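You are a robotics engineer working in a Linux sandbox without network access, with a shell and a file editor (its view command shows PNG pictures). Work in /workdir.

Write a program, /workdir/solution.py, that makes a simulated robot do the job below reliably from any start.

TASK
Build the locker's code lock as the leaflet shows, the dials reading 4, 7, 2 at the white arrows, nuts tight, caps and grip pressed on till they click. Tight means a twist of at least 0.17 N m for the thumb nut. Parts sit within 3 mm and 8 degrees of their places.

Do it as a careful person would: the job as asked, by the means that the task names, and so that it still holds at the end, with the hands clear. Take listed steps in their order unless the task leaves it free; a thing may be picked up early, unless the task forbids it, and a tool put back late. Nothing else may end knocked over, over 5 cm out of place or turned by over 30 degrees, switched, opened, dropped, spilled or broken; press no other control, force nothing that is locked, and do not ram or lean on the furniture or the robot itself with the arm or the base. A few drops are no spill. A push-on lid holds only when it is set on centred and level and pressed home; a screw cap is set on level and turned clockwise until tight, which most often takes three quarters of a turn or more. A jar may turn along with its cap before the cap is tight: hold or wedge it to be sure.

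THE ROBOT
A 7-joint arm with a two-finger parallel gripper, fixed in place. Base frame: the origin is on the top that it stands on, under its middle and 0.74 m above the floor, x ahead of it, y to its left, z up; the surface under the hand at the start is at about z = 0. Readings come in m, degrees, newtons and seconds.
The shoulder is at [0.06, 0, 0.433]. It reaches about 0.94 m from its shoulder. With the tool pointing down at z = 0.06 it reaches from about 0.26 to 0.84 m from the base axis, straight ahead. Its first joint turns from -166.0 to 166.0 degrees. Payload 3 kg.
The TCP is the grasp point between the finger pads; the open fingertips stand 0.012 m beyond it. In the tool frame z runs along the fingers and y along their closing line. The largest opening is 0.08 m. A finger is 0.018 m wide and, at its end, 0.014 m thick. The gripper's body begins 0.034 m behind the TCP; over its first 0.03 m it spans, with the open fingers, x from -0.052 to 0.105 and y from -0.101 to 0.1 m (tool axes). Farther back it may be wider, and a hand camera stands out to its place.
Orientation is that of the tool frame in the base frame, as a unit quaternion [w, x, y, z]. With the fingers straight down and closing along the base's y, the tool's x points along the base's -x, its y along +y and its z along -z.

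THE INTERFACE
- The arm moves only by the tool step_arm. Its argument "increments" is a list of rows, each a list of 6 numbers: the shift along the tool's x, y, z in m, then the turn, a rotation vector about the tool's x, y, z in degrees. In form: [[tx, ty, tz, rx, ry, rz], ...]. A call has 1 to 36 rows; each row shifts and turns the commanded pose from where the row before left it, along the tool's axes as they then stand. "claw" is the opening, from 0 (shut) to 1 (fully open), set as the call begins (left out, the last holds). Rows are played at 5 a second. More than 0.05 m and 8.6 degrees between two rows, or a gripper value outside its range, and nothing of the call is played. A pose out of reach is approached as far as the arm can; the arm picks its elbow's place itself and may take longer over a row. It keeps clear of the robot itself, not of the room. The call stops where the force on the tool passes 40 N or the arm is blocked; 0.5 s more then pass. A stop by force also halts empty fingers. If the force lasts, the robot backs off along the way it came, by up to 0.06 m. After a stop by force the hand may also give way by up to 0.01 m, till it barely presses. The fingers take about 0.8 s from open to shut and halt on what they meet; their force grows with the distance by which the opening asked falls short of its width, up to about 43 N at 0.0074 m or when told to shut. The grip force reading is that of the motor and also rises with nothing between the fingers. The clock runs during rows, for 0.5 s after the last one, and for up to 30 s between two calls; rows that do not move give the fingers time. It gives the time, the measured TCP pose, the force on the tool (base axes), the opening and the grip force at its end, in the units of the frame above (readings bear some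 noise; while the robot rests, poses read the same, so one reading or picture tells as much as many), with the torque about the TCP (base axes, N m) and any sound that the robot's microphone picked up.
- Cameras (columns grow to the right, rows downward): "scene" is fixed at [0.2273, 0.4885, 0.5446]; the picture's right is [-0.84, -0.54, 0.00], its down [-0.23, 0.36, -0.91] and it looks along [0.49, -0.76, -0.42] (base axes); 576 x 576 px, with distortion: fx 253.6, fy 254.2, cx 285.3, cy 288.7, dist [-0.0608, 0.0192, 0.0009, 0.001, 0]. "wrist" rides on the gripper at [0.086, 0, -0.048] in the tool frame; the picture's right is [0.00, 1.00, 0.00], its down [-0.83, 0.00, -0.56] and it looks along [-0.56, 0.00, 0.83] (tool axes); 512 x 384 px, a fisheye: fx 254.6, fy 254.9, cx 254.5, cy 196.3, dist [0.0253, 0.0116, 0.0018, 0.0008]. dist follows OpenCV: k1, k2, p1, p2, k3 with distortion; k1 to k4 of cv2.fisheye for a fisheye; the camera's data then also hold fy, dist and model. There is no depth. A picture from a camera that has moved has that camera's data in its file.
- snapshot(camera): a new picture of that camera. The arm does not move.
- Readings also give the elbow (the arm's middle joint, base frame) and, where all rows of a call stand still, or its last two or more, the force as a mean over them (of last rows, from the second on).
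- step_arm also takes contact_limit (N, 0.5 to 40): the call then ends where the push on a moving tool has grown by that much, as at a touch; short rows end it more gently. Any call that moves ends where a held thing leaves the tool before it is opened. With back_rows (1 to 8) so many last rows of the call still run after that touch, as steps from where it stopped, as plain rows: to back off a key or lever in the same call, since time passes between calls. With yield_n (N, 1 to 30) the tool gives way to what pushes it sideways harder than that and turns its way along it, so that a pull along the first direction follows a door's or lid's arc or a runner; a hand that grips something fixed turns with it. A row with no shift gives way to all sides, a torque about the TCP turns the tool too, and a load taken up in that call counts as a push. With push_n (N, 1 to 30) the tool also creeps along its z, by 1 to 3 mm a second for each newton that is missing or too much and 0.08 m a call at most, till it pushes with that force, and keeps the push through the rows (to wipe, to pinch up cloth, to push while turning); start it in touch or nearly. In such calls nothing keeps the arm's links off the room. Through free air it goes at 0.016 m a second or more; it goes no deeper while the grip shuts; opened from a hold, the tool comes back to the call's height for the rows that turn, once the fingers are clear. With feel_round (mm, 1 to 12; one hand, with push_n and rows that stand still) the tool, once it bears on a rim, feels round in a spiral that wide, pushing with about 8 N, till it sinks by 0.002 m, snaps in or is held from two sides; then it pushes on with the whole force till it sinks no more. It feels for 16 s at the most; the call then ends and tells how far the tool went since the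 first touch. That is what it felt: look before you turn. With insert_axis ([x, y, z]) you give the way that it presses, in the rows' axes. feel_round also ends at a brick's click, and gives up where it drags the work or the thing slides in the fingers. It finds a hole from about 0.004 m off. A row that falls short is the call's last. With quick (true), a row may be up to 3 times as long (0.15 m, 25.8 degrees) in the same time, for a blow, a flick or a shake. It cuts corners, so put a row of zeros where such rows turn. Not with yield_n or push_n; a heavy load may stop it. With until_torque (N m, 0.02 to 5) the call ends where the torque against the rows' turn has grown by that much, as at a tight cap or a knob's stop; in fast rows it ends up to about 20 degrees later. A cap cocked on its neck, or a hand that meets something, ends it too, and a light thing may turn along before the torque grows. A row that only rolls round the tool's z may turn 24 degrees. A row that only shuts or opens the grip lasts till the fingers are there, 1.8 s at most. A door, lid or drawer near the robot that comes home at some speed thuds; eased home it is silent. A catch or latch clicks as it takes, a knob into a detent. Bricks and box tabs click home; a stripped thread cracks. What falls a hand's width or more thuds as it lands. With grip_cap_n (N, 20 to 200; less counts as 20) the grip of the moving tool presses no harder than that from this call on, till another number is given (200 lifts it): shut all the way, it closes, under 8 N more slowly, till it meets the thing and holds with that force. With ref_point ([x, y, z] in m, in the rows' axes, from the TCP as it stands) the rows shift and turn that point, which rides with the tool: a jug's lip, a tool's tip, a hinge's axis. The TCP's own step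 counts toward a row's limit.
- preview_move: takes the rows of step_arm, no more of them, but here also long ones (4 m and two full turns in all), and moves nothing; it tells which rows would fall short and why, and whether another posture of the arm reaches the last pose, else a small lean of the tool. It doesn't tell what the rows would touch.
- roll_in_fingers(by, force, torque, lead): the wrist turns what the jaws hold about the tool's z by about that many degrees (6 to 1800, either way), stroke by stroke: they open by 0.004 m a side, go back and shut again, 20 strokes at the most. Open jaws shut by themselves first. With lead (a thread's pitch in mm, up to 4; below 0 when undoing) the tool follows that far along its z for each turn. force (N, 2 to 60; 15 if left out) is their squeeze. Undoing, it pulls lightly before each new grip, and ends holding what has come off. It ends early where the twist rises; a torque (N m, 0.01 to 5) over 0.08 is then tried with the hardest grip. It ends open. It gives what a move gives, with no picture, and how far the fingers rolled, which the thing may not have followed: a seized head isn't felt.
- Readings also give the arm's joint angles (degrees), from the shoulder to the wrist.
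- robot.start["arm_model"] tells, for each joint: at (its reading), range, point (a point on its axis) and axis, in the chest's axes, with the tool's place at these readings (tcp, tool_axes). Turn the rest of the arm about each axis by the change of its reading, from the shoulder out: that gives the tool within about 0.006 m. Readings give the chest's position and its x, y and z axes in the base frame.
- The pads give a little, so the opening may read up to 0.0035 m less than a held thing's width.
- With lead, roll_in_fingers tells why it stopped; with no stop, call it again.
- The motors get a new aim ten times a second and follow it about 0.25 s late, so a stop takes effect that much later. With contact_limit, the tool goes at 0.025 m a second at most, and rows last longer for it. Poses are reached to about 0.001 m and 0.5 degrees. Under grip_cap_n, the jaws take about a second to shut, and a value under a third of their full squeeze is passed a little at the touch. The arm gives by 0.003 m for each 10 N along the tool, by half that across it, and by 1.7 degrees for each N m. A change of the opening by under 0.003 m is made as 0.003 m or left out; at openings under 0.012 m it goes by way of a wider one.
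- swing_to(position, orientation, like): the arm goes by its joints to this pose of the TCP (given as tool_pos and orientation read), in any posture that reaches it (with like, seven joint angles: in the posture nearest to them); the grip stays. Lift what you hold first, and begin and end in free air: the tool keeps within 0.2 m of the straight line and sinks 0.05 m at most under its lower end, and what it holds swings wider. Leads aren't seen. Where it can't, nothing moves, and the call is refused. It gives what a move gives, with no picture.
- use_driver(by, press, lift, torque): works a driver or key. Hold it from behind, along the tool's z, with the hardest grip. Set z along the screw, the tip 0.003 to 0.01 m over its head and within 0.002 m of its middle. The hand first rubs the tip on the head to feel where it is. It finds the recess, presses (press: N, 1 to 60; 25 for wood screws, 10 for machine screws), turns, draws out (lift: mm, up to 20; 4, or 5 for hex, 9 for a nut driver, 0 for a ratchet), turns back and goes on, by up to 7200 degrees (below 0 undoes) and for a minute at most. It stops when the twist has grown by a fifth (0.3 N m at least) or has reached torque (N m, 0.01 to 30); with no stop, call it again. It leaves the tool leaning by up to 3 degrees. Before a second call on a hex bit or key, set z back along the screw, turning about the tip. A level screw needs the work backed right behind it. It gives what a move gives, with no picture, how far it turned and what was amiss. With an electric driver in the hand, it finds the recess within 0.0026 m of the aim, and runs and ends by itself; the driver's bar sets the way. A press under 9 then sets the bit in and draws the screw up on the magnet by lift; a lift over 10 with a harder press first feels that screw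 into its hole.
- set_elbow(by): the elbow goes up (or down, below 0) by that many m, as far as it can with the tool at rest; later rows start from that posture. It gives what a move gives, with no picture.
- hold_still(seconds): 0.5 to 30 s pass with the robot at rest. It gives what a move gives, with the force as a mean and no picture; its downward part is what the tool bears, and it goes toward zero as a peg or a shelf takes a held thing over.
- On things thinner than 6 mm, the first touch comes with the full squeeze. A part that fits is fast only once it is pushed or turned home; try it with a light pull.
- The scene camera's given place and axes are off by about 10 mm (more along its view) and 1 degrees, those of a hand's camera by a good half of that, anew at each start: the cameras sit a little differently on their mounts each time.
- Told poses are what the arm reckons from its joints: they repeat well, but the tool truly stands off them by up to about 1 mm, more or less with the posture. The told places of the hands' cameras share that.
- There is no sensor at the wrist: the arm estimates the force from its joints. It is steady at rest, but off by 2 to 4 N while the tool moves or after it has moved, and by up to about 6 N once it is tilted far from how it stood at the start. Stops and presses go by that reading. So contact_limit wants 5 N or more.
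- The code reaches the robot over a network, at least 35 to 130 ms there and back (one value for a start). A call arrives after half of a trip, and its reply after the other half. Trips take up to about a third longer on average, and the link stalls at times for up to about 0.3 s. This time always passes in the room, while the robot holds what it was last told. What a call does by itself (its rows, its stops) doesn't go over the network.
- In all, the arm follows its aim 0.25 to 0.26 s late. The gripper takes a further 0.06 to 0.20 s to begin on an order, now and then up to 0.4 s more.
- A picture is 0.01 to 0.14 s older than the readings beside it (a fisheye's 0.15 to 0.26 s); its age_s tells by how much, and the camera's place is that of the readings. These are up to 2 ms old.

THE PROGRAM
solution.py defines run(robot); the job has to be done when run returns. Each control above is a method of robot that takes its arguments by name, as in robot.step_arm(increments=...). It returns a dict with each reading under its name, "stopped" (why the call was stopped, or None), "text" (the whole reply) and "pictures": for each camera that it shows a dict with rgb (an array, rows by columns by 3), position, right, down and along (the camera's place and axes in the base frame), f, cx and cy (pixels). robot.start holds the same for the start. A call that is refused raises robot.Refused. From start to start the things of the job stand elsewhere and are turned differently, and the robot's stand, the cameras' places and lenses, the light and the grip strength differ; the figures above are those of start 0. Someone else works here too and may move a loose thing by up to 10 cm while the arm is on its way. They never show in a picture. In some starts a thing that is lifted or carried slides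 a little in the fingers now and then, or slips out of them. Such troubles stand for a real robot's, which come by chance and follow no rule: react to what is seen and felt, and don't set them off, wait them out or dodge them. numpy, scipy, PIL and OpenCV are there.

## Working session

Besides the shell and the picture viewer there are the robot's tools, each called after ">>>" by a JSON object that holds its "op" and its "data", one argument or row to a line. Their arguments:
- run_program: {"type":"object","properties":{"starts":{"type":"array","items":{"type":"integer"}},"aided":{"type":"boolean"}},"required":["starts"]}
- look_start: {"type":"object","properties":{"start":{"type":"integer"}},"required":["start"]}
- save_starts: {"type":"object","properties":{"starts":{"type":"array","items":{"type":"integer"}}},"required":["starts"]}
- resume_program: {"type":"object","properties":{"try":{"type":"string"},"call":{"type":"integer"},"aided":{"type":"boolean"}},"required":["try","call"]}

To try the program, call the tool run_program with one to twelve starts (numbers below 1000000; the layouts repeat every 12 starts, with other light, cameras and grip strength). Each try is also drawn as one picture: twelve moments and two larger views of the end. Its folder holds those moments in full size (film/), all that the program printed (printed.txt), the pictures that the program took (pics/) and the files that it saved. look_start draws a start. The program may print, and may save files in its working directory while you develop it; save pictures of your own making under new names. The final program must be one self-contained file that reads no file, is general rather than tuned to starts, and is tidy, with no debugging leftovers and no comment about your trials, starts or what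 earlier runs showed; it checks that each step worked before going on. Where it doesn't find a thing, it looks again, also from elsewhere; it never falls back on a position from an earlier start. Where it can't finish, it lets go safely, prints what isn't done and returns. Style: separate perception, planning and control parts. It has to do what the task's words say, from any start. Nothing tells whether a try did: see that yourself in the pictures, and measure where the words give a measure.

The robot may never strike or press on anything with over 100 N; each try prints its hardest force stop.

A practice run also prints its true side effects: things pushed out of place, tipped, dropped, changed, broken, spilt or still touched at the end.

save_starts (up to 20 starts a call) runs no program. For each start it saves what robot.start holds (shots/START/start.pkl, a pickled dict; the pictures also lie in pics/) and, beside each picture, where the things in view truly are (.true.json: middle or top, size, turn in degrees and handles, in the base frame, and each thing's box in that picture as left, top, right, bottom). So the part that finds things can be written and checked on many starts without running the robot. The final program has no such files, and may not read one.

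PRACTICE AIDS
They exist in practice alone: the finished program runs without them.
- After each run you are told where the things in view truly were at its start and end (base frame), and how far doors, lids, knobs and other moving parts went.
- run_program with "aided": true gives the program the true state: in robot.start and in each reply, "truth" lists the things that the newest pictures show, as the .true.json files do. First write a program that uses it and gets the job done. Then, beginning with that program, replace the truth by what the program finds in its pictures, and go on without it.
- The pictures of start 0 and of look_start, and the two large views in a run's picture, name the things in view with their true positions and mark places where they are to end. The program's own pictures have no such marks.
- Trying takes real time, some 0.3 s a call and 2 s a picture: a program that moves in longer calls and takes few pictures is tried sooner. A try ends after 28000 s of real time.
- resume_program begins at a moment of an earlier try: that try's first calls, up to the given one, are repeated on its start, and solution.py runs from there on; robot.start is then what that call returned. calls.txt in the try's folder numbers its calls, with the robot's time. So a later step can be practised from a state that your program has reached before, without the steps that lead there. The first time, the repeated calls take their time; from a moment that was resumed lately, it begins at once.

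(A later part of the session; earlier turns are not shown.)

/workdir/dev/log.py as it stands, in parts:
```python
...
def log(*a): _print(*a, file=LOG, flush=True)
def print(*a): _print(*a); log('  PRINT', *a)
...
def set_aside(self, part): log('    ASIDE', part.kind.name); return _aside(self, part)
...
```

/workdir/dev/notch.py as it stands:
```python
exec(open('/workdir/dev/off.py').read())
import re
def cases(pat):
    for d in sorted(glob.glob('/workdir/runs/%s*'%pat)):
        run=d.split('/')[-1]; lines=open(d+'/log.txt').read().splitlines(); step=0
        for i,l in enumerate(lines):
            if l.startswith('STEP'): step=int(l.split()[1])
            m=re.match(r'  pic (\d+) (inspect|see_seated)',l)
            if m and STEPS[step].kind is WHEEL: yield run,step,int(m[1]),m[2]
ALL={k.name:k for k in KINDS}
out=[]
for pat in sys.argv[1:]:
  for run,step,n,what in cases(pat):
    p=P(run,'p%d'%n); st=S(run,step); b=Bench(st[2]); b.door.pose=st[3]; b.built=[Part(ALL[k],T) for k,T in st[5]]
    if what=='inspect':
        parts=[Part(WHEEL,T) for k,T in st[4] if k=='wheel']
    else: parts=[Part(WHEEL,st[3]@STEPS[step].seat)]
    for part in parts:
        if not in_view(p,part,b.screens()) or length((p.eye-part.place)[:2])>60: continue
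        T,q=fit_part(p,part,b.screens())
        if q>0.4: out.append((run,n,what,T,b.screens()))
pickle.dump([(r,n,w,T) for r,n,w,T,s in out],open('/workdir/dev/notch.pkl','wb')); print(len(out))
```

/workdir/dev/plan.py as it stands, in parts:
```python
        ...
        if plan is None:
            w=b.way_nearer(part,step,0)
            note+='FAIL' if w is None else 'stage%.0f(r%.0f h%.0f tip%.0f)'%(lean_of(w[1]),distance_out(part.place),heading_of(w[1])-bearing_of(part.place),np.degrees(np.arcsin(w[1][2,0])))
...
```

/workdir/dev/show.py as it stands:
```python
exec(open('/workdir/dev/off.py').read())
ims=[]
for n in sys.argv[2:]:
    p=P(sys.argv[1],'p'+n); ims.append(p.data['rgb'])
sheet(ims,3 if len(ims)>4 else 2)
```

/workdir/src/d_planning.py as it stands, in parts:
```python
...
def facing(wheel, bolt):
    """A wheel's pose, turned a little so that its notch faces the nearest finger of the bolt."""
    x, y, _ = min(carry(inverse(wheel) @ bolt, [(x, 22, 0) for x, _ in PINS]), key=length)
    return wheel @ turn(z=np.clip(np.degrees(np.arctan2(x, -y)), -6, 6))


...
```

```bash
cd /workdir && sed -i 's/b.way_nearer/b.way_aside/' dev/plan.py && OMP_NUM_THREADS=1 python3 dev/plan.py
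```

```text
0 2s bolt:lean16; right nut:stage24(r818 h169 tip24)
1 3s cover:lean8; right nut:stage24(r833 h183 tip24); right dial:stage8(r216 h162 tip-8); grip:stage14(r788 h-18 tip-14)
2 2s right cap:stage8(r235 h25 tip8)
3 3s bolt:lean8; left nut:stage8(r780 h3 tip-8); right nut:stage32(r844 h169 tip32); right dial:stage8(r217 h178 tip-8); grip:stage14(r798 h-2 tip-14)
4 2s bolt:lean16; right nut:stage24(r817 h183 tip24); right cap:stage8(r234 h10 tip8)
5 2s bolt:lean16; right nut:stage24(r826 h183 tip24)
6 2s 
7 3s cover:lean8; middle dial:stage14(r778 h-37 tip-14); right dial:stage32(r846 h187 tip32); right cap:stage14(r809 h-11 tip-14)
8 3s bolt:lean16; left nut:stage8(r780 h-6 tip-8); right nut:stage32(r845 h174 tip32); right dial:stage14(r187 h176 tip-14); grip:stage14(r791 h-11 tip-14)
9 2s right nut:stage14(r787 h-27 tip-14); right cap:stage8(r219 h18 tip8)
10 2s middle cap:stage8(r234 h25 tip8); right cap:stage8(r220 h-20 tip8)
11 2s bolt:lean8; right nut:stage14(r791 h-12 tip-14); right cap:stage16(r214 h14 tip16)
```

>>> {"op": "run_program", "data": {
  "starts": [43,44,46,47,48,49,50,51]
}}

```text
start 43: the program ran to its end; ended at 1836 s after 1189 calls; force stops 0; side effects: none; picture: runs/030_start43/film.png
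truly, at the start (base frame, m): small locker door middle [0.552, 0.143, 0.042], turned -3.0 degrees; lock bolt middle [0.243, 0.279, 0.035], turned -3.0 degrees; lock cover middle [0.819, 0.285, 0.024], turned -3.0 degrees; notched wheel middle [0.36, 0.112, 0.029], turned 47.0 degrees; number dial middle [0.745, 0.194, 0.018], turned 17.0 degrees; notched wheel middle [0.364, 0.182, 0.029], turned -38.0 degrees; number dial middle [0.815, 0.191, 0.018], turned -83.0 degrees; notched wheel middle [0.367, 0.252, 0.029], turned 97.0 degrees; number dial middle [0.885, 0.188, 0.018], turned 127.0 degrees; dial cap middle [0.741, 0.119, 0.019], turned -3.0 degrees; dial cap middle [0.801, 0.116, 0.019], turned -3.0 degrees; dial cap middle [0.861, 0.114, 0.019], turned -3.0 degrees; thumb nut middle [0.284, 0.196, 0.019], turned -3.0 degrees; thumb nut middle [0.219, 0.199, 0.019], turned -3.0 degrees; bolt grip middle [0.281, 0.126, 0.021], turned -3.0 degrees; cream work board middle [0.554, 0.173, 0.01], turned -3.0 degrees
truly, at the end (base frame, m): small locker door middle [0.552, 0.142, 0.042], turned -4.0 degrees; lock bolt middle [0.551, 0.108, 0.046], turned -4.0 degrees; lock cover middle [0.552, 0.134, 0.046], turned -4.0 degrees; number dial middle [0.502, 0.146, 0.056], turned -148.0 degrees; number dial middle [0.552, 0.144, 0.056], turned 105.0 degrees; number dial middle [0.602, 0.14, 0.056], turned -75.0 degrees; dial cap middle [0.503, 0.147, 0.069], turned 102.0 degrees; dial cap middle [0.553, 0.144, 0.069], turned -63.0 degrees; dial cap middle [0.602, 0.14, 0.069], turned -109.0 degrees; thumb nut middle [0.456, 0.141, 0.056], turned -81.0 degrees; thumb nut middle [0.648, 0.128, 0.056], turned -134.0 degrees; bolt grip middle [0.576, 0.115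, 0.061], turned 11.0 degrees; cream work board middle [0.554, 0.173, 0.01], turned -3.0 degrees; code lock leaflet middle [0.731, 0.513, 0.133], turned 3.0 degrees
the left nut: the left nut is not fast yet
the left nut stands a twist of 0.21 N m
the right nut: the right nut is not fast yet
the right nut stands a twist of 0.22 N m
The lock is built.

start 44: the program ran to its end; ended at 1328 s after 707 calls; force stops 1, the hardest at 40 N; side effects: none; picture: runs/030_start44/film.png
truly, at the start (base frame, m): small locker door middle [0.559, 0.154, 0.042], turned -177.0 degrees; lock bolt middle [0.88, 0.051, 0.035], turned -177.0 degrees; lock cover middle [0.308, -0.016, 0.024], turned -177.0 degrees; notched wheel middle [0.746, 0.204, 0.029], turned -127.0 degrees; number dial middle [0.372, 0.082, 0.018], turned -157.0 degrees; notched wheel middle [0.75, 0.134, 0.029], turned 148.0 degrees; number dial middle [0.303, 0.078, 0.018], turned 103.0 degrees; notched wheel middle [0.754, 0.065, 0.029], turned -77.0 degrees; number dial middle [0.233, 0.074, 0.018], turned -47.0 degrees; dial cap middle [0.368, 0.157, 0.019], turned -177.0 degrees; dial cap middle [0.308, 0.154, 0.019], turned -177.0 degrees; dial cap middle [0.248, 0.15, 0.019], turned -177.0 degrees; thumb nut middle [0.83, 0.129, 0.019], turned -177.0 degrees; thumb nut middle [0.895, 0.133, 0.019], turned -177.0 degrees; bolt grip middle [0.826, 0.199, 0.021], turned -177.0 degrees; code lock leaflet middle [0.547, -0.213, 0.133], turned -179.0 degrees
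truly, at the end (base frame, m): small locker door middle [0.558, 0.153, 0.042], turned -177.0 degrees; lock bolt middle [0.556, 0.188, 0.046], turned -178.0 degrees; lock cover middle [0.557, 0.161, 0.046], turned -177.0 degrees; number dial middle [0.607, 0.154, 0.056], turned 40.0 degrees; number dial middle [0.558, 0.151, 0.056], turned -66.0 degrees; number dial middle [0.507, 0.147, 0.056], turned 111.0 degrees; dial cap middle [0.608, 0.154, 0.069], turned -162.0 degrees; dial cap middle [0.558, 0.151, 0.069], turned -177.0 degrees; dial cap middle [0.508, 0.148, 0.069], turned 94.0 degrees; thumb nut middle [0.653, 0.165, 0.056], turned 52.0 degrees; thumb nut middle [0.461, 0.155, 0.056], turned 53.0 degrees; bolt grip middle [0.531, 0.178, 0.061], turned 94.0 degrees; cream work board middle [0.56, 0.123, 0.01], turned -177.0 degrees; code lock leaflet middle [0.547, -0.213, 0.133], turned -179.0 degrees
the left nut stands a twist of 0.24 N m
the right nut stands a twist of 0.24 N m
The lock is built.

start 46: the program ran to its end; ended at 1370 s after 752 calls; force stops 0; side effects: none; picture: runs/030_start46/film.png
truly, at the start (base frame, m): small locker door middle [0.459, 0.072, 0.042], turned -134.0 degrees; lock bolt middle [0.765, 0.213, 0.035], turned -134.0 degrees; lock cover middle [0.387, -0.221, 0.024], turned -134.0 degrees; notched wheel middle [0.563, 0.236, 0.029], turned -84.0 degrees; number dial middle [0.369, -0.106, 0.018], turned -114.0 degrees; notched wheel middle [0.613, 0.187, 0.029], turned -169.0 degrees; number dial middle [0.32, -0.156, 0.018], turned 146.0 degrees; notched wheel middle [0.663, 0.139, 0.029], turned -34.0 degrees; number dial middle [0.271, -0.206, 0.018], turned -4.0 degrees;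 dial cap middle [0.315, -0.053, 0.019], turned -134.0 degrees; dial cap middle [0.273, -0.096, 0.019], turned -134.0 degrees; dial cap middle [0.231, -0.139, 0.019], turned -134.0 degrees; thumb nut middle [0.676, 0.238, 0.019], turned -134.0 degrees; thumb nut middle [0.721, 0.284, 0.019], turned -134.0 degrees; bolt grip middle [0.626, 0.287, 0.021], turned -134.0 degrees
truly, at the end (base frame, m): small locker door middle [0.458, 0.069, 0.042], turned -134.0 degrees; lock bolt middle [0.433, 0.093, 0.046], turned -134.0 degrees; lock cover middle [0.452, 0.075, 0.046], turned -134.0 degrees; number dial middle [0.493, 0.104, 0.056], turned 81.0 degrees; number dial middle [0.459, 0.067, 0.056], turned -27.0 degrees; number dial middle [0.424, 0.031, 0.056], turned 154.0 degrees; dial cap middle [0.494, 0.103, 0.069], turned -119.0 degrees; dial cap middle [0.459, 0.067, 0.069], turned -89.0 degrees; dial cap middle [0.424, 0.032, 0.069], turned -43.0 degrees; thumb nut middle [0.519, 0.143, 0.056], turned -146.0 degrees; thumb nut middle [0.386, 0.005, 0.056], turned 100.0 degrees; bolt grip middle [0.423, 0.069, 0.061], turned -119.0 degrees; cream work board middle [0.48, 0.051, 0.01], turned -134.0 degrees; code lock leaflet middle [0.753, -0.081, 0.133], turned -135.0 degrees
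the cover: stopped in row 6: the held thing left the tool; the commanded pose is now the measured one
the cover: the cover is not in the fingers as it should be
the left nut stands a twist of 0.21 N m
the right nut: stopped in row 8: the held thing left the tool; the commanded pose is now the measured one
the right nut stands a twist of 0.25 N m
The lock is built.

start 47: the program ran to its end; ended at 1129 s after 607 calls; force stops 0; side effects: none; picture: runs/030_start47/film.png
truly, at the start (base frame, m): small locker door middle [0.26, 0.42, 0.042], turned -90.0 degrees; lock bolt middle [0.381, 0.735, 0.035], turned -90.0 degrees; lock cover middle [0.414, 0.16, 0.024], turned -90.0 degrees; notched wheel middle [0.22, 0.61, 0.029], turned -40.0 degrees; number dial middle [0.32, 0.23, 0.018], turned -70.0 degrees; notched wheel middle [0.29, 0.609, 0.029], turned -125.0 degrees; number dial middle [0.32, 0.16, 0.018], turned -170.0 degrees; notched wheel middle [0.36, 0.61, 0.029], turned 10.0 degrees; number dial middle [0.32, 0.09, 0.018], turned 40.0 degrees; dial cap middle [0.245, 0.23, 0.019], turned -90.0 degrees; dial cap middle [0.245, 0.17, 0.019], turned -90.0 degrees; dial cap middle [0.245, 0.11, 0.019], turned -90.0 degrees; thumb nut middle [0.3, 0.69, 0.019], turned -90.0 degrees; thumb nut middle [0.3, 0.755, 0.019], turned -90.0 degrees; bolt grip middle [0.23, 0.69, 0.021], turned -90.0 degrees; cream work board middle [0.29, 0.42, 0.01], turned -90.0 degrees
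truly, at the end (base frame, m): small locker door middle [0.259, 0.42, 0.042], turned -90.0 degrees; lock bolt middle [0.224, 0.419, 0.046], turned -91.0 degrees; lock cover middle [0.251, 0.42, 0.046], turned -90.0 degrees; number dial middle [0.261, 0.47, 0.056], turned 126.0 degrees; number dial middle [0.261, 0.42, 0.056], turned 18.0 degrees; number dial middle [0.261, 0.369, 0.056], turned -161.0 degrees; dial cap middle [0.261, 0.47, 0.069], turned -46.0 degrees; dial cap middle [0.261, 0.42, 0.069], turned -135.0 degrees; dial cap middle [0.261, 0.37, 0.069], turned -30.0 degrees; thumb nut middle [0.252, 0.516, 0.056], turned -179.0 degrees; thumb nut middle [0.251, 0.324, 0.056], turned 166.0 degrees; bolt grip middle [0.232, 0.394, 0.061], turned -136.0 degrees; cream work board middle [0.29, 0.42, 0.01], turned -90.0 degrees; code lock leaflet middle [0.576, 0.464, 0.133], turned -93.0 degrees
the left nut stands a twist of 0.28 N m
the right nut stands a twist of 0.21 N m
The lock is built.

start 48: the program ran to its end; ended at 1361 s after 715 calls; force stops 0; side effects: none; picture: runs/030_start48/film.png
truly, at the start (base frame, m): small locker door middle [0.529, 0.149, 0.042], turned -136.0 degrees; lock bolt middle [0.839, 0.282, 0.035], turned -136.0 degrees; lock cover middle [0.45, -0.143, 0.024], turned -136.0 degrees; notched wheel middle [0.637, 0.31, 0.029], turned -86.0 degrees; number dial middle [0.435, -0.027, 0.018], turned -116.0 degrees; notched wheel middle [0.686, 0.26, 0.029], turned -171.0 degrees; number dial middle [0.385, -0.075, 0.018], turned 144.0 degrees; notched wheel middle [0.735, 0.21, 0.029], turned -36.0 degrees; number dial middle [0.334, -0.124, 0.018], turned -6.0 degrees; dial cap middle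 [0.382, 0.027, 0.019], turned -136.0 degrees; dial cap middle [0.339, -0.015, 0.019], turned -136.0 degrees; dial cap middle [0.296, -0.057, 0.019], turned -136.0 degrees; thumb nut middle [0.75, 0.309, 0.019], turned -136.0 degrees; thumb nut middle [0.797, 0.354, 0.019], turned -136.0 degrees; bolt grip middle [0.701, 0.359, 0.021], turned -136.0 degrees; code lock leaflet middle [0.735, -0.099, 0.133], turned -135.0 degrees
truly, at the end (base frame, m): small locker door middle [0.53, 0.149, 0.042], turned -136.0 degrees; lock bolt middle [0.507, 0.173, 0.046], turned -136.0 degrees; lock cover middle [0.525, 0.154, 0.046], turned -136.0 degrees; number dial middle [0.568, 0.182, 0.056], turned 80.0 degrees; number dial middle [0.532, 0.147, 0.056], turned -28.0 degrees; number dial middle [0.496, 0.111, 0.056], turned 152.0 degrees; dial cap middle [0.568, 0.182, 0.069], turned -106.0 degrees; dial cap middle [0.532, 0.147, 0.069], turned -136.0 degrees; dial cap middle [0.496, 0.112, 0.069], turned -135.0 degrees; thumb nut middle [0.594, 0.221, 0.056], turned 167.0 degrees; thumb nut middle [0.457, 0.087, 0.056], turned 90.0 degrees; bolt grip middle [0.496, 0.149, 0.061], turned 165.0 degrees; cream work board middle [0.55, 0.127, 0.01], turned -136.0 degrees; code lock leaflet middle [0.735, -0.099, 0.133], turned -135.0 degrees
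the bolt: stopped in row 8: the held thing left the tool; the commanded pose is now the measured one
the bolt: the bolt has shifted in the fingers
the left nut stands a twist of 0.25 N m
the right nut: the thumb nut is no longer where it was seen
the right nut stands a twist of 0.23 N m
the middle dial: stopped in row 32: the held thing left the tool; the commanded pose is now the measured one
the grip: the grip is no longer where it was seen
The lock is built.

start 49: the program ran to its end; ended at 3546 s after 2437 calls; force stops 0; side effects: none; picture: runs/030_start49/film.png
truly, at the start (base frame, m): small locker door middle [0.553, 0.183, 0.042], turned 176.0 degrees; lock bolt middle [0.859, 0.041, 0.035], turned 176.0 degrees; lock cover middle [0.284, 0.047, 0.024], turned 176.0 degrees; notched wheel middle [0.746, 0.21, 0.029], turned -134.0 degrees; number dial middle [0.36, 0.136, 0.018], turned -164.0 degrees; notched wheel middle [0.741, 0.14, 0.029], turned 141.0 degrees; number dial middle [0.29, 0.141, 0.018], turned 96.0 degrees; notched wheel middle [0.736, 0.071, 0.029], turned -84.0 degrees; number dial middle [0.22, 0.146, 0.018], turned -54.0 degrees; dial cap middle [0.365, 0.211, 0.019], turned 176.0 degrees; dial cap middle [0.305, 0.215, 0.019], turned 176.0 degrees; dial cap middle [0.245, 0.219, 0.019], turned 176.0 degrees; thumb nut middle [0.82, 0.125, 0.019], turned 176.0 degrees; thumb nut middle [0.885, 0.121, 0.019], turned 176.0 degrees; bolt grip middle [0.825, 0.195, 0.021], turned 176.0 degrees; code lock leaflet middle [0.577, -0.174, 0.133], turned 175.0 degrees
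truly, at the end (base frame, m): small locker door middle [0.551, 0.184, 0.042], turned 171.0 degrees; lock bolt middle [0.556, 0.218, 0.046], turned 171.0 degrees; lock cover middle [0.551, 0.192, 0.046], turned 172.0 degrees; notched wheel middle [0.55, 0.181, 0.046], turned 173.0 degrees; number dial middle [0.359, 0.138, 0.018], turned -164.0 degrees; notched wheel middle [0.599, 0.174, 0.046], turned 169.0 degrees; number dial middle [0.289, 0.143, 0.018], turned 96.0 degrees; notched wheel middle [0.501, 0.189, 0.046], turned 173.0 degrees; number dial middle [0.219, 0.148, 0.018], turned -54.0 degrees; dial cap middle [0.364, 0.213, 0.019], turned 176.0 degrees; dial cap middle [0.304, 0.217, 0.019], turned 176.0 degrees; dial cap middle [0.244, 0.221, 0.019], turned 176.0 degrees; thumb nut middle [0.646, 0.176, 0.056], turned 58.0 degrees; thumb nut middle [0.884, 0.121, 0.019], turned 176.0 degrees; bolt grip middle [0.824, 0.195, 0.021], turned 176.0 degrees; cream work board middle [0.55, 0.154, 0.01], turned 176.0 degrees
the middle wheel: the wheel is no longer where it was seen
the left nut: the left nut is not fast yet
the left nut: the left nut is not fast yet
the left nut: the left nut is not fast yet
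the left nut: the left nut is not fast yet
the left nut: the left nut is not fast yet
the left nut: the left nut is not fast yet
the left nut: the left nut is not fast yet
the left nut: the left nut is not fast yet
Not done: the left nut, the right nut, the left dial, the middle dial, the right dial, the left cap, the middle cap, the right cap, the grip

start 50: the program ran to its end; ended at 1171 s after 615 calls; force stops 0; side effects: none; picture: runs/030_start50/film.png
truly, at the start (base frame, m): small locker door middle [0.502, 0.111, 0.042], turned -135.0 degrees; lock bolt middle [0.81, 0.25, 0.035], turned -135.0 degrees; lock cover middle [0.429, -0.182, 0.024], turned -135.0 degrees; notched wheel middle [0.607, 0.274, 0.029], turned -85.0 degrees; number dial middle [0.411, -0.066, 0.018], turned -115.0 degrees; notched wheel middle [0.657, 0.225, 0.029], turned -170.0 degrees; number dial middle [0.362, -0.116, 0.018], turned 145.0 degrees; notched wheel middle [0.707, 0.176, 0.029], turned -35.0 degrees; number dial middle [0.313, -0.166, 0.018], turned -5.0 degrees; dial cap middle [0.358, -0.013, 0.019], turned -135.0 degrees; dial cap middle [0.316, -0.056, 0.019], turned -135.0 degrees; dial cap middle [0.273, -0.099, 0.019], turned -135.0 degrees; thumb nut middle [0.72, 0.275, 0.019], turned -135.0 degrees; thumb nut middle [0.766, 0.321, 0.019], turned -135.0 degrees; bolt grip middle [0.671, 0.324, 0.021], turned -135.0 degrees
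truly, at the end (base frame, m): small locker door middle [0.504, 0.113, 0.042], turned -135.0 degrees; lock bolt middle [0.477, 0.14, 0.046], turned -135.0 degrees; lock cover middle [0.498, 0.119, 0.046], turned -134.0 degrees; number dial middle [0.54, 0.148, 0.056], turned 81.0 degrees; number dial middle [0.505, 0.112, 0.056], turned -26.0 degrees; number dial middle [0.47, 0.076, 0.056], turned 154.0 degrees; dial cap middle [0.54, 0.147, 0.069], turned -119.0 degrees; dial cap middle [0.505, 0.112, 0.069], turned -135.0 degrees; dial cap middle [0.47, 0.076, 0.069], turned -69.0 degrees; thumb nut middle [0.566, 0.186, 0.056], turned 166.0 degrees; thumb nut middle [0.431, 0.05, 0.056], turned 66.0 degrees; bolt grip middle [0.466, 0.116, 0.061], turned -180.0 degrees; cream work board middle [0.524, 0.091, 0.01], turned -135.0 degrees; code lock leaflet middle [0.746, -0.095, 0.133], turned -137.0 degrees
the left nut stands a twist of 0.28 N m
the right nut stands a twist of 0.22 N m
the middle dial: the dial has been moved
the middle dial: the dial is no longer where it was seen
The lock is built.

start 51: the program ran to its end; ended at 1295 s after 406 calls; force stops 0; side effects: none; picture: runs/030_start51/film.png
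truly, at the start (base frame, m): small locker door middle [0.573, 0.151, 0.042], turned 174.0 degrees; lock bolt middle [0.873, -0.003, 0.035], turned 174.0 degrees; lock cover middle [0.298, 0.026, 0.024], turned 174.0 degrees; notched wheel middle [0.766, 0.171, 0.029], turned -136.0 degrees; number dial middle [0.378, 0.112, 0.018], turned -166.0 degrees; notched wheel middle [0.758, 0.101, 0.029], turned 139.0 degrees; number dial middle [0.308, 0.12, 0.018], turned 94.0 degrees; notched wheel middle [0.751, 0.032, 0.029], turned -86.0 degrees; number dial middle [0.238, 0.127, 0.018], turned -56.0 degrees; dial cap middle [0.386, 0.187, 0.019], turned 174.0 degrees; dial cap middle [0.326, 0.193, 0.019], turned 174.0 degrees; dial cap middle [0.266, 0.199, 0.019], turned 174.0 degrees; thumb nut middle [0.837, 0.083, 0.019], turned 174.0 degrees; thumb nut middle [0.902, 0.076, 0.019], turned 174.0 degrees; bolt grip middle [0.845, 0.152, 0.021], turned 174.0 degrees; cream work board middle [0.57, 0.122, 0.01], turned 174.0 degrees
truly, at the end (base frame, m): small locker door middle [0.573, 0.151, 0.042], turned 174.0 degrees; lock bolt middle [0.577, 0.186, 0.046], turned 174.0 degrees; lock cover middle [0.298, 0.026, 0.024], turned 174.0 degrees; notched wheel middle [0.573, 0.149, 0.046], turned 174.0 degrees; number dial middle [0.378, 0.112, 0.018], turned -166.0 degrees; notched wheel middle [0.623, 0.144, 0.046], turned 177.0 degrees; number dial middle [0.308, 0.12, 0.018], turned 94.0 degrees; notched wheel middle [0.624, 0.095, 0.043], turned -120.0 degrees; number dial middle [0.238, 0.127, 0.018], turned -56.0 degrees; dial cap middle [0.386, 0.187, 0.019], turned 174.0 degrees; dial cap middle [0.326, 0.193, 0.019], turned 174.0 degrees; dial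 cap middle [0.266, 0.199, 0.019], turned 174.0 degrees; thumb nut middle [0.837, 0.083, 0.019], turned 174.0 degrees; thumb nut middle [0.902, 0.076, 0.019], turned 174.0 degrees; bolt grip middle [0.845, 0.152, 0.021], turned 174.0 degrees; cream work board middle [0.57, 0.122, 0.01], turned 174.0 degrees
the right wheel: the wheel has shifted in the fingers
the right wheel: stopped in row 28: the held thing left the tool; the commanded pose is now the measured one
the right wheel: no wheel was found
the right wheel: no wheel was found
the right wheel: no wheel was found
the right wheel: no wheel was found
the right wheel: no wheel was found
the right wheel: no wheel was found
Not done: the right wheel, the cover, the left nut, the right nut, the left dial, the middle dial, the right dial, the left cap, the middle cap, the right cap, the grip
```

```bash
cd /workdir
grep -h 'rolls' runs/030_start49/log.txt | sed -n '12,24p' | cut -c1-190; for s in 43 44 46 47 48 49 50; do python3 - <<EOF
import re,numpy as np
T=[];R=[]
for l in open('/workdir/runs/030_start$s/log.txt'):
    if l.startswith('    rolls'):
        v=[tuple(map(float,x.split('/'))) for x in l.split(' at ')[0].split()[1:]]
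        if len(v)>10:
            v=v[-11:]; T+= [(b[0],b[1],b[0]-a[0]) for a,b in zip(v,v[1:])]
        else: R+=[t for o,t in v]
T=np.array(T); r=T[T[:,2]>0.05]; f=T[T[:,2]<-0.05]; lo=T[:,0].min(); hi=T[:,0].max()
early=r[r[:,0]<lo+0.7*(hi-lo)]
print($s,'op %.1f-%.1f'%(lo,hi),'n',len(r),'rising %.2f sd %.2f'%(r[:,1].mean(),r[:,1].std()),'early %.2f'%early[:,1].mean(),'falling %.2f'%f[:,1].mean(),'running %.2f sd %.2f'%(np.mean(R),np.std(R)))
EOF
done; grep -n 'grip\|force' runs/030_start49/calls.txt | head -5
```

```text
    rolls 22.6/-0.11 22.6/0.04 22.2/-0.07 22.2/0.29 at 648.8 182.7 64.9 J 8 48 9 106 -16 26 -135
    rolls 22.9/-0.12 22.2/0.20 22.9/0.12 22.9/0.13 22.9/0.04 22.6/-0.10 22.2/-0.03 22.2/0.04 22.6/0.29 22.9/0.30 22.9/0.13 22.9/0.04 22.9/-0.10 at 648.4 182.6 64.6 J 8 48 8 107 -15 26 -135
    rolls 22.9/-0.01 22.2/0.28 22.9/0.02 22.9/0.04 22.9/0.03 22.6/-0.19 22.2/-0.16 22.2/0.15 22.6/0.39 22.6/0.18 22.9/0.09 22.9/0.18 22.9/0.09 at 649.6 182.7 64.6 J 8 49 8 106 -15 26 -136
    rolls 22.9/-0.15 22.2/0.16 22.9/0.35 22.9/0.16 22.9/0.20 22.6/-0.07 22.2/0.03 22.2/0.24 22.2/0.41 22.6/0.20 22.9/0.25 22.9/-0.06 22.9/0.14 at 649.3 182.3 65.0 J 8 48 8 106 -15 26 -135
    rolls 22.9/0.01 22.2/0.30 22.9/0.19 22.9/0.15 22.9/0.06 22.9/0.01 22.6/-0.26 22.2/0.20 22.2/0.42 22.6/0.49 22.9/0.40 22.9/0.30 22.9/0.21 at 649.2 182.5 64.7 J 8 49 9 106 -15 26 -135
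    rolls 22.9/0.02 22.2/0.13 22.9/0.08 22.9/0.24 22.9/-0.05 22.9/0.16 22.6/0.09 22.2/0.09 22.2/0.29 22.6/0.41 22.9/0.26 22.9/0.17 22.9/0.21 at 649.0 182.6 65.1 J 8 48 8 106 -16 26 -135
    rolls 22.9/0.10 22.2/0.15 22.9/0.15 22.9/0.06 22.9/0.15 22.9/0.12 22.6/0.03 22.2/0.06 22.2/0.31 22.6/0.53 22.9/0.46 22.9/0.33 22.9/0.23 at 649.2 182.6 64.6 J 9 48 8 106 -14 26 -136
    rolls 22.9/0.10 22.2/0.17 22.9/0.21 22.9/-0.03 22.9/-0.14 22.9/0.03 22.6/-0.23 22.2/-0.04 22.2/0.15 22.6/0.40 22.6/0.26 22.9/0.25 22.9/0.22 at 648.8 182.4 64.3 J 9 48 8 106 -14 26 -136
    rolls 22.9/-0.01 22.2/-0.32 22.9/0.09 22.9/-0.19 22.9/0.07 22.9/-0.06 22.6/-0.04 22.2/-0.34 22.2/0.18 22.2/0.25 22.6/0.37 22.9/0.19 22.9/0.19 at 649.1 182.2 64.4 J 8 48 8 107 -14 26 -136
    rolls 22.9/-0.05 22.2/-0.36 22.9/0.08 22.9/0.20 22.9/0.00 22.9/-0.02 22.9/0.06 22.6/-0.20 22.2/0.07 22.2/0.32 22.6/0.29 22.9/0.24 22.9/0.06 at 649.3 182.6 64.3 J 9 48 8 106 -13 26 -136
    rolls 22.9/0.06 22.2/-0.29 22.9/0.04 22.9/0.26 22.9/0.26 22.9/-0.15 22.9/-0.09 22.6/-0.02 22.2/0.09 22.2/0.52 22.6/0.22 22.9/0.23 22.9/0.32 at 648.8 182.5 64.7 J 10 48 7 107 -12 26 -138
    rolls 22.9/-0.01 22.2/-0.12 22.9/-0.05 22.9/0.10 22.9/-0.05 22.9/-0.11 22.9/-0.04 22.6/-0.18 22.2/-0.07 22.2/0.13 22.6/0.39 22.9/0.26 22.9/0.19 at 649.7 182.3 64.9 J 10 48 7 106 -12 26 -
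    rolls  at 648.5 181.6 65.0 J -3 51 19 105 -31 30 -125
43 op 22.1-23.5 n 85 rising 0.14 sd 0.09 early 0.17 falling -0.10 running -0.05 sd 0.07
44 op 22.4-23.1 n 9 rising 0.22 sd 0.07 early 0.25 falling -0.00 running 0.00 sd 0.07
46 op 22.3-23.1 n 11 rising 0.22 sd 0.08 early 0.27 falling -0.02 running -0.08 sd 0.09
47 op 22.2-23.2 n 8 rising 0.25 sd 0.08 early 0.30 falling 0.10 running 0.06 sd 0.08
48 op 22.3-23.1 n 21 rising 0.20 sd 0.12 early 0.29 falling 0.06 running -0.02 sd 0.07
49 op 22.2-22.9 n 226 rising 0.28 sd 0.13 early 0.32 falling -0.02 running 0.04 sd 0.18
50 op 22.4-23.2 n 6 rising 0.25 sd 0.12 early 0.29 falling 0.02 running 0.01 sd 0.08
```

```bash
cd /workdir && for s in 46 48 51; do echo == $s; grep -n -B7 -A22 'left the tool; the commanded pose is now the measured one \[' runs/030_start$s/log.txt | cut -c1-170 | grep -v 'PRINT\|TRAVEL\|rolls\|see_door' ; done
```

```text
== 46
97-STEP 4 the cover call~175 t 328.8
98-  pic 34 inspect c178 J -32 26 -4 132 7 37 3
99-  pic 35 grasp c182 J -31 35 0 148 1 -2 -78
100-    fit fit_standing -0.2 -0.5 0.1 -0.0 0.0 -0.0 q 0.92
101-    fit fit_standing -0.2 -0.5 0.0 -0.0 0.0 -0.0 q 0.92
102-    fit fit_standing -0.2 -0.5 0.4 -0.0 0.0 1.4 q 0.15
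103-    sink 6.0 err -0.3 -0.5 0.5 F -1.7 -1.5 -1.4 
104:    !! t356 stopped in row 6: the held thing left the tool; the commanded pose is now the measured one [] op 10.8 at 429.7 -157.5 63.5
106-  SETBACK stopped in row 6: the held thing left the tool; the commanded pose is now the measured one
109-STEP 4 the cover call~190 t 363.9
110-  pic 36 survey c192 J 8 2 -4 156 0 22 -41
111-  pic 37 survey c196 J -38 -4 -2 165 -0 20 -164
112-    gone [] new ['cover(241 150 8)']
113-  pic 38 inspect c201 J 16 19 -37 158 -45 4 -60
114-  pic 39 grasp c205 J -34 34 1 149 3 -4 -82
115-    fit fit_standing -0.1 0.1 0.1 -0.0 0.0 -0.0 q 0.94
116-    fit fit_standing -0.1 0.1 0.1 -0.0 0.0 -0.0 q 0.94
117-    fit fit_standing -0.0 -0.1 0.5 -0.0 -0.0 0.1 q 0.18
118-    sink 6.0 err -0.0 0.2 -0.4 F -0.3 -0.3 -1.2 
119-  pic 40 aim c211 J 12 26 0 153 14 0 -47
120-    held -20.4 -0.0 12.3 change 0.2 0.1 -0.0 -0.0 0.0 -0.2 q 0.87
122-    sink 6.0 err 0.8 0.6 12.4 F -0.5 -1.4 -0.9 stop
123-    sink 12.0 err 0.5 0.6 12.4 F -1.6 -1.1 -1.7 stop
124-    sink 6.0 err -0.2 0.5 4.0 F -1.2 -0.6 -1.7 stop
125-    sink 12.0 err -0.2 0.4 2.5 F -1.8 0.6 3.8 
126-  pic 41 see_seated c222 J 37 23 -18 135 -0 37 -26
--
158-    fit see_seated 0.1 0.0 -2.9 0.0 0.0 -0.0 q 0.75
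159-    fit see_seated 0.1 -0.1 3.7 0.0 0.0 -0.0 q 0.44
160-STEP 6 the right nut call~340 t 649.3
161-  pic 47 inspect c342 J 23 50 4 100 -37 22 -104
162-  pic 48 grasp c344 J 9 66 18 75 -25 42 -130
163-    fit fit_standing -0.3 -0.2 -0.4 0.0 -0.0 0.0 q 0.73
164-    sink 6.0 err 0.2 0.1 -0.7 F -1.8 -1.7 -1.7 
165:    !! t667 stopped in row 8: the held thing left the tool; the commanded pose is now the measured one [] op 0.0 at 641.4 248.8 49.3
167-  SETBACK stopped in row 8: the held thing left the tool; the commanded pose is now the measured one
169-STEP 6 the right nut call~350 t 668.6
170-  pic 49 survey c353 J 8 40 15 95 -13 47 -137
171-    gone [] new ['thumb nut(-280 18 0)']
172-  pic 50 inspect c355 J 30 44 -5 116 -34 11 -106
173-  pic 51 grasp c357 J 10 57 13 94 -21 32 -130
174-    fit fit_standing 0.0 -0.1 -0.4 0.0 0.0 0.0 q 0.78
175-    sink 6.0 err -0.9 -0.5 -0.4 F -2.3 -1.9 -1.6 
176-  pic 52 aim c364 J -1 24 6 162 18 -7 -59
177-    held 0.7 -0.0 13.2 change -0.1 0.1 -0.3 0.0 0.0 0.0 q 0.89
179-    sink 6.0 err -0.0 0.2 8.5 F -0.6 -0.3 -0.4 stop
180-  pic 53 screw_on c371 J 2 24 4 163 18 -7 -58
182-    sink 6.0 err -0.5 -0.3 0.2 F -1.3 -1.3 -0.7 
== 48
14-STEP 0 the bolt call~35 t 71.5
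15-  pic 11 inspect c38 J 31 66 -7 61 -9 48 -110
16-  pic 12 grasp c40 J 21 75 -2 54 -12 38 -135
17-    fit fit_standing 0.0 -0.0 0.6 0.0 -0.0 -0.1 q 0.79
18-    fit fit_standing 0.0 -0.0 0.5 0.0 -0.0 -0.1 q 0.79
19-    fit fit_standing 0.1 0.3 -1.6 -0.0 -0.0 -0.2 q 0.47
20-    sink 6.0 err 0.3 0.6 -0.3 F 0.5 -1.4 -1.3 
21:    !! t104 stopped in row 8: the held thing left the tool; the commanded pose is now the measured one [] op 0.0 at 736.7 230.6 80.6
23-  SETBACK stopped in row 8: the held thing left the tool; the commanded pose is now the measured one
25-STEP 0 the bolt call~46 t 105.3
26-  pic 13 survey c48 J 22 57 1 62 -1 61 -120
27-    gone [] new ['bolt(-251 99 -0)']
28-  pic 14 inspect c50 J 34 53 -9 87 -11 34 -107
29-  pic 15 grasp c54 J 17 67 0 66 -1 47 -33
30-    fit fit_standing 0.0 -0.4 2.1 0.0 -0.0 -0.1 q 0.47
31-    fit fit_standing -2.2 0.0 1.3 0.0 0.0 0.1 q 0.57
32-    fit fit_standing 0.0 -0.4 2.1 0.0 -0.0 -0.1 q 0.48
33-    sink 6.0 err -0.5 0.0 -0.5 F 0.4 0.1 -0.5 
34-  pic 16 aim c61 J 19 32 0 140 -0 8 -25
35-    held -25.4 8.7 25.2 change -0.0 0.3 -0.1 -0.0 0.0 -0.0 q 0.54
37-    sink 6.0 err 0.5 -0.5 16.5 F -0.3 -0.8 -3.9 stop
38-    sink 12.0 err 0.7 0.3 15.4 F -0.7 0.6 -1.9 stop
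39-    sink 6.0 err 0.2 -0.0 14.5 F 0.8 -1.3 -0.8 stop
40-    sink 6.0 err -0.9 -0.2 14.6 F 1.8 -1.3 -2.9 stop
41-    sink 6.0 err 0.5 -0.2 14.2 F 1.5 -0.6 -2.7 stop
42-    sink 6.0 err -0.1 0.3 14.3 F 1.8 0.7 -2.3 stop
43-    sink 6.0 err -0.1 -0.4 8.6 F -0.5 -1.9 -0.6 stop
--
225-    orient 0.0 -0.0 0.0 -0.0 0.0 -0.0
226-STEP 8 the middle dial call~531 t 1011.9
227-  pic 55 inspect c535 J -33 28 10 147 16 18 24
228-    orient -0.0 0.0 -0.0 -0.0 -0.0 1.0
229-  pic 56 grasp c537 J -12 35 -3 158 -7 -12 5
230-    fit fit_standing 0.0 -0.2 -0.0 0.0 -0.0 -0.0 q 0.67
231-    sink 6.0 err 0.4 -0.0 -0.5 F 1.4 -2.6 -1.7 
232:    !! t1038 stopped in row 32: the held thing left the tool; the commanded pose is now the measured one [] op 0.0 at 467.0 -6.5 59.8
234-  SETBACK stopped in row 32: the held thing left the tool; the commanded pose is now the measured one
236-STEP 8 the middle dial call~543 t 1039.7
237-  pic 57 survey c547 J -16 -9 2 170 1 19 -173
238-    gone [] new ['dial(188 74 -0)']
239-  pic 58 inspect c552 J 45 34 -34 160 -16 -12 -85
240-    orient 0.0 -0.0 -0.0 0.0 -0.0 0.0
241-  pic 59 grasp c554 J -10 36 -4 146 -48 -3 -114
242-    fit fit_standing -0.3 -0.0 -0.3 0.0 -0.0 0.0 q 0.62
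243-    sink 6.0 err 0.2 0.5 0.1 F -0.1 0.6 -1.5 
244-  pic 60 aim c561 J -5 35 16 132 -35 16 -134
245-    held 0.1 -0.0 13.7 change -0.2 0.2 -0.3 0.0 0.2 0.0 q 0.73
247-    sink 6.0 err -0.1 -0.2 2.4 F 1.8 -1.8 -1.3 stop
248-  pic 61 see_seated c570 J 51 30 -36 149 -54 -14 -102
250-    fit see_seated 0.8 -0.5 0.2 0.0 0.0 0.0 q 0.92
251-    orient 0.0 -0.0 0.0 0.0 -0.0 -0.0
252-STEP 9 the right dial call~570 t 1091.5
253-  pic 62 inspect c575 J -62 26 23 158 33 6 30
254-    orient 0.0 -0.0 -0.0 0.0 -0.0 -0.0
== 51
61-  pic 24 grasp c100 J 4 57 -1 87 1 36 -183
62-    fit fit_standing 0.6 -0.2 -0.3 0.0 0.0 -0.0 q 0.74
63-    sink 6.0 err -0.2 0.5 -0.1 F -0.3 -0.8 1.2 
64-  pic 25 aim c107 J 42 31 -19 135 32 18 -89
65-    held 0.2 -0.1 28.0 change 0.0 -0.1 3.9 0.0 0.0 -0.0 q 0.31
66-  SETBACK the wheel has shifted in the fingers
68:    !! t229 stopped in row 28: the held thing left the tool; the commanded pose is now the measured one [] op 0.0 at 630.3 62.7 63.4
71-STEP 3 the right wheel call~110 t 229.8
72-  pic 26 survey c112 J 14 20 -1 128 1 32 -169
73-  pic 27 survey c116 J 4 58 1 60 -1 62 -56
74-  pic 28 survey c120 J 21 -4 5 164 1 20 -157
75-  pic 29 survey c124 J 34 15 -1 152 2 13 30
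76-  pic 30 survey c128 J 21 29 0 125 0 26 -160
77-  pic 31 survey c132 J 6 23 -2 136 2 21 1
78-  pic 32 survey c136 J 2 43 -1 98 1 39 -181
79-  pic 33 survey c140 J 16 50 -1 85 1 45 13
80-  pic 34 survey c144 J 13 80 -4 40 -3 30 -166
81-  pic 35 survey c148 J 1 69 -2 48 2 63 -3
82-  pic 36 survey c152 J 12 8 -2 166 1 6 -173
83-  pic 37 survey c156 J 11 10 8 172 16 28 1
84-  pic 38 survey c160 J 52 5 1 172 -3 3 -127
85-  SETBACK no wheel was found
87-STEP 3 the right wheel call~161 t 414.2
88-  pic 39 survey c163 J 36 -4 -11 164 -2 20 -156
89-  pic 40 survey c165 J 28 20 -15 128 9 32 -176
90-  pic 41 survey c170 J 4 58 1 60 -1 62 -57
```

```bash
cd /workdir && python3 dev/show.py 030_start51 24 25 26 29; sed -n 64,70p runs/030_start51/log.txt | cut -c1-420; sed -n 104,112p runs/030_start51/calls.txt | cut -c1-200
```

```text
  pic 25 aim c107 J 42 31 -19 135 32 18 -89
    held 0.2 -0.1 28.0 change 0.0 -0.1 3.9 0.0 0.0 -0.0 q 0.31
  SETBACK the wheel has shifted in the fingers
  PRINT the right wheel: the wheel has shifted in the fingers
    !! t229 stopped in row 28: the held thing left the tool; the commanded pose is now the measured one [] op 0.0 at 630.3 62.7 63.4
    TRAVEL stopped in row 28: the held thing left the tool; the commanded pose is now the measured one from 522.5 154.3 114.9 h84(rel 65) lean 0 [42.3, 30.6, -18.8, 135.4, 32.5, 18.0, -88.8] to 685.4 -12.8 54.7 h174(rel 175) lean 0 at 630.3 62.7 63.4 h181(rel 175) lean 1 time: 228.9 | tool_pos: [0.6303, 0.0627, 0.0634] | orientation: [0.003, 1.0, 0.012, 0.004] | wrist_force: [-1.5, -0.6, -0.6] | torque: [0.04, -0.33,
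  PRINT the right wheel: stopped in row 28: the held thing left the tool; the commanded pose is now the measured one
104 211.3 s step_arm
105 219.1 s step_arm
106 220.9 s step_arm
107 220.9 s snapshot
108 222.1 s step_arm
109 228.9 s step_arm
110 229.8 s step_arm
111 233.1 s step_arm
112 233.1 s snapshot
```

View /tmp/l1.png

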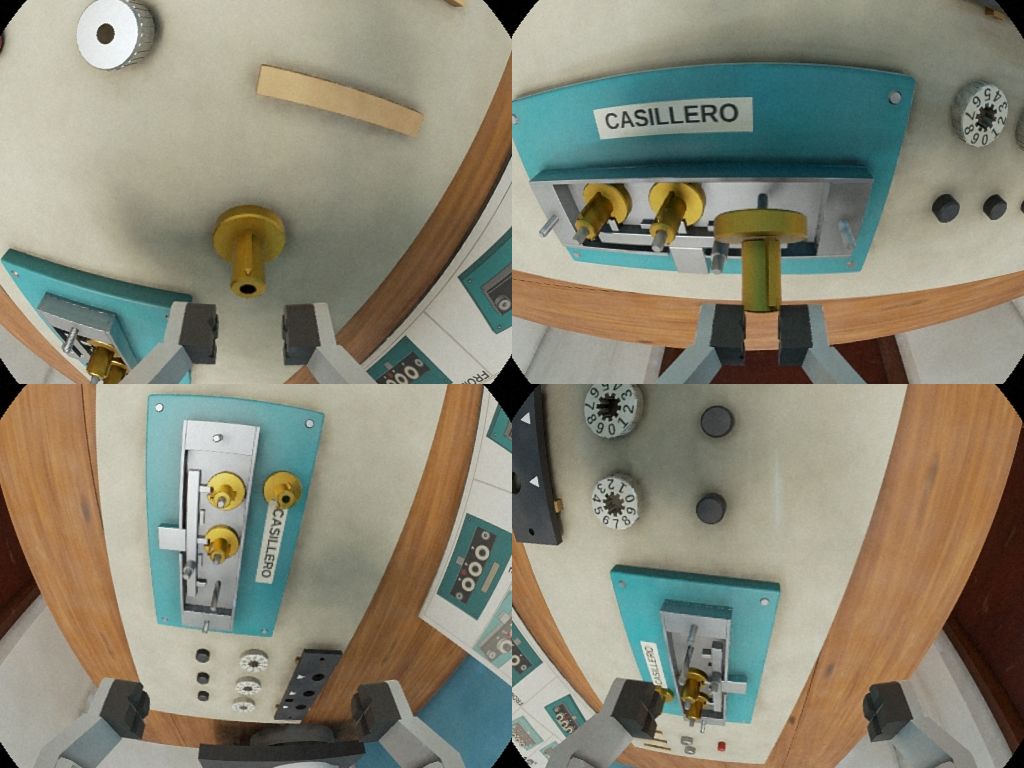

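```bash
cd /workdir && python3 - <<'EOF'
import numpy as np
for s in (43,49,48,46):
    rows=[];R=[]
    for l in open('/workdir/runs/030_start%d/log.txt'%s):
        if l.startswith('    rolls'):
            v=[tuple(map(float,x.split('/'))) for x in l.split(' at ')[0].split()[1:]]
            if len(v)>10: rows.append(np.array(v[-11:]))
    ph=[];T=[];O=[];est=[]
    for v in rows:
        a=np.arange(11)*4*2*np.pi/30
        A=np.c_[np.cos(a),np.sin(a),np.ones(11)]; c=np.linalg.lstsq(A,v[:,0],rcond=None)[0]
        p=(np.degrees(a-np.arctan2(c[1],c[0]))+180)%360/12  # 0 = flat
        ph+=list(p[1:]);T+=list(v[1:,1]);O+=list(v[1:,0])
        t=v[1:,1]; est.append((np.convolve(t,np.ones(3)/3,'valid').max(),t.mean()))
    ph,T,O=map(np.array,(ph,T,O)); est=np.array(est)
    print(s,len(rows),'T by phase',' '.join('%.2f'%T[(ph>=k)&(ph<k+3)].mean() if ((ph>=k)&(ph<k+3)).any() else ' -- ' for k in range(0,30,3)),'| best3 %.2f sd %.2f min %.2f | mean %.2f'%(est[:,0].mean(),est[:,0].std(),est[:,0].min(),est[:,1].mean()))
EOF
ls runs/030_start43 | grep -v pkl; grep -c . runs/030_start43/calls.txt; grep -h 'rolls' runs/030_start43/log.txt | sed -n '10,18p' | cut -c1-190
```

```text
43 40 T by phase 0.21 0.25 0.18 0.16 0.08 0.00 -0.04 -0.06 -0.13 -0.02 | best3 0.20 sd 0.06 min -0.04 | mean 0.05
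49 113 T by phase 0.22 0.34 0.31 0.23 0.16 0.13 0.06 -0.02 -0.08 0.02 | best3 0.30 sd 0.10 min 0.12 | mean 0.14
48 5 T by phase 0.29 0.32 0.31 0.25 0.18 0.10 0.09 0.00 -0.03 0.13 | best3 0.30 sd 0.05 min 0.25 | mean 0.16
46 3 T by phase 0.21 0.28 0.27 0.19 0.19 0.10 0.00 0.01 -0.07 0.03 | best3 0.25 sd 0.05 min 0.19 | mean 0.11
calls.txt
film
film.png
log.txt
pics
printed.txt
solution.py
1189
    rolls 23.1/0.01 23.1/-0.05 23.1/-0.02 23.1/0.01 at 456.3 140.3 65.0 J -1 35 10 141 -53 7 -105
    rolls 22.8/-0.09 22.8/-0.03 22.8/-0.09 22.4/-0.10 at 456.6 139.8 65.1 J -1 35 10 141 -54 8 -104
    rolls 22.8/-0.08 22.8/-0.10 22.8/-0.09 22.4/0.27 at 456.1 139.7 65.3 J -0 35 10 141 -53 7 -104
    rolls 22.4/-0.17 22.4/0.13 23.1/0.12 23.1/-0.05 22.8/-0.18 22.4/-0.15 22.4/0.10 22.4/0.16 22.8/0.19 23.1/0.16 23.1/0.01 23.1/0.01 23.1/-0.19 at 456.5 140.4 64.7 J -1 35 11 141 -53 8 -104
    rolls 22.8/-0.12 22.4/0.09 23.1/-0.20 23.1/-0.19 22.8/-0.09 22.4/-0.10 22.4/-0.01 22.4/0.43 22.8/0.20 23.1/0.12 23.1/0.11 23.1/0.03 23.1/0.12 at 456.1 140.5 65.1 J -1 35 10 141 -54 7 -10
    rolls 22.8/-0.08 22.4/0.10 23.1/-0.26 23.1/-0.07 22.8/0.06 22.4/-0.29 22.4/0.05 22.4/0.33 22.4/0.13 22.8/0.19 23.1/0.13 23.1/-0.05 23.1/0.02 at 456.0 139.8 65.2 J -1 35 10 141 -55 7 -103
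    rolls 22.8/-0.09 22.4/0.07 23.1/0.16 23.1/0.04 22.8/0.03 22.4/-0.04 22.4/-0.05 22.4/0.22 22.4/0.15 22.8/0.15 23.1/0.04 23.1/0.03 23.1/0.01 at 455.9 140.6 64.9 J -1 35 10 141 -55 8 -103
    rolls 22.8/-0.12 22.4/0.18 23.1/0.13 23.1/-0.12 22.8/-0.07 22.4/-0.24 22.4/-0.02 22.4/0.14 22.4/0.32 22.8/0.07 23.1/0.09 23.1/0.14 23.1/-0.09 at 456.4 139.8 64.9 J -2 35 11 141 -55 8 -10
    rolls 22.8/-0.15 22.4/0.48 23.1/0.12 23.1/-0.06 22.8/-0.11 22.4/0.04 22.4/-0.14 22.4/0.28 22.4/0.29 22.8/0.17 23.1/0.19 23.1/0.04 23.1/0.12 at 456.4 140.1 65.2 J -1 35 11 141 -55 8 -103
```

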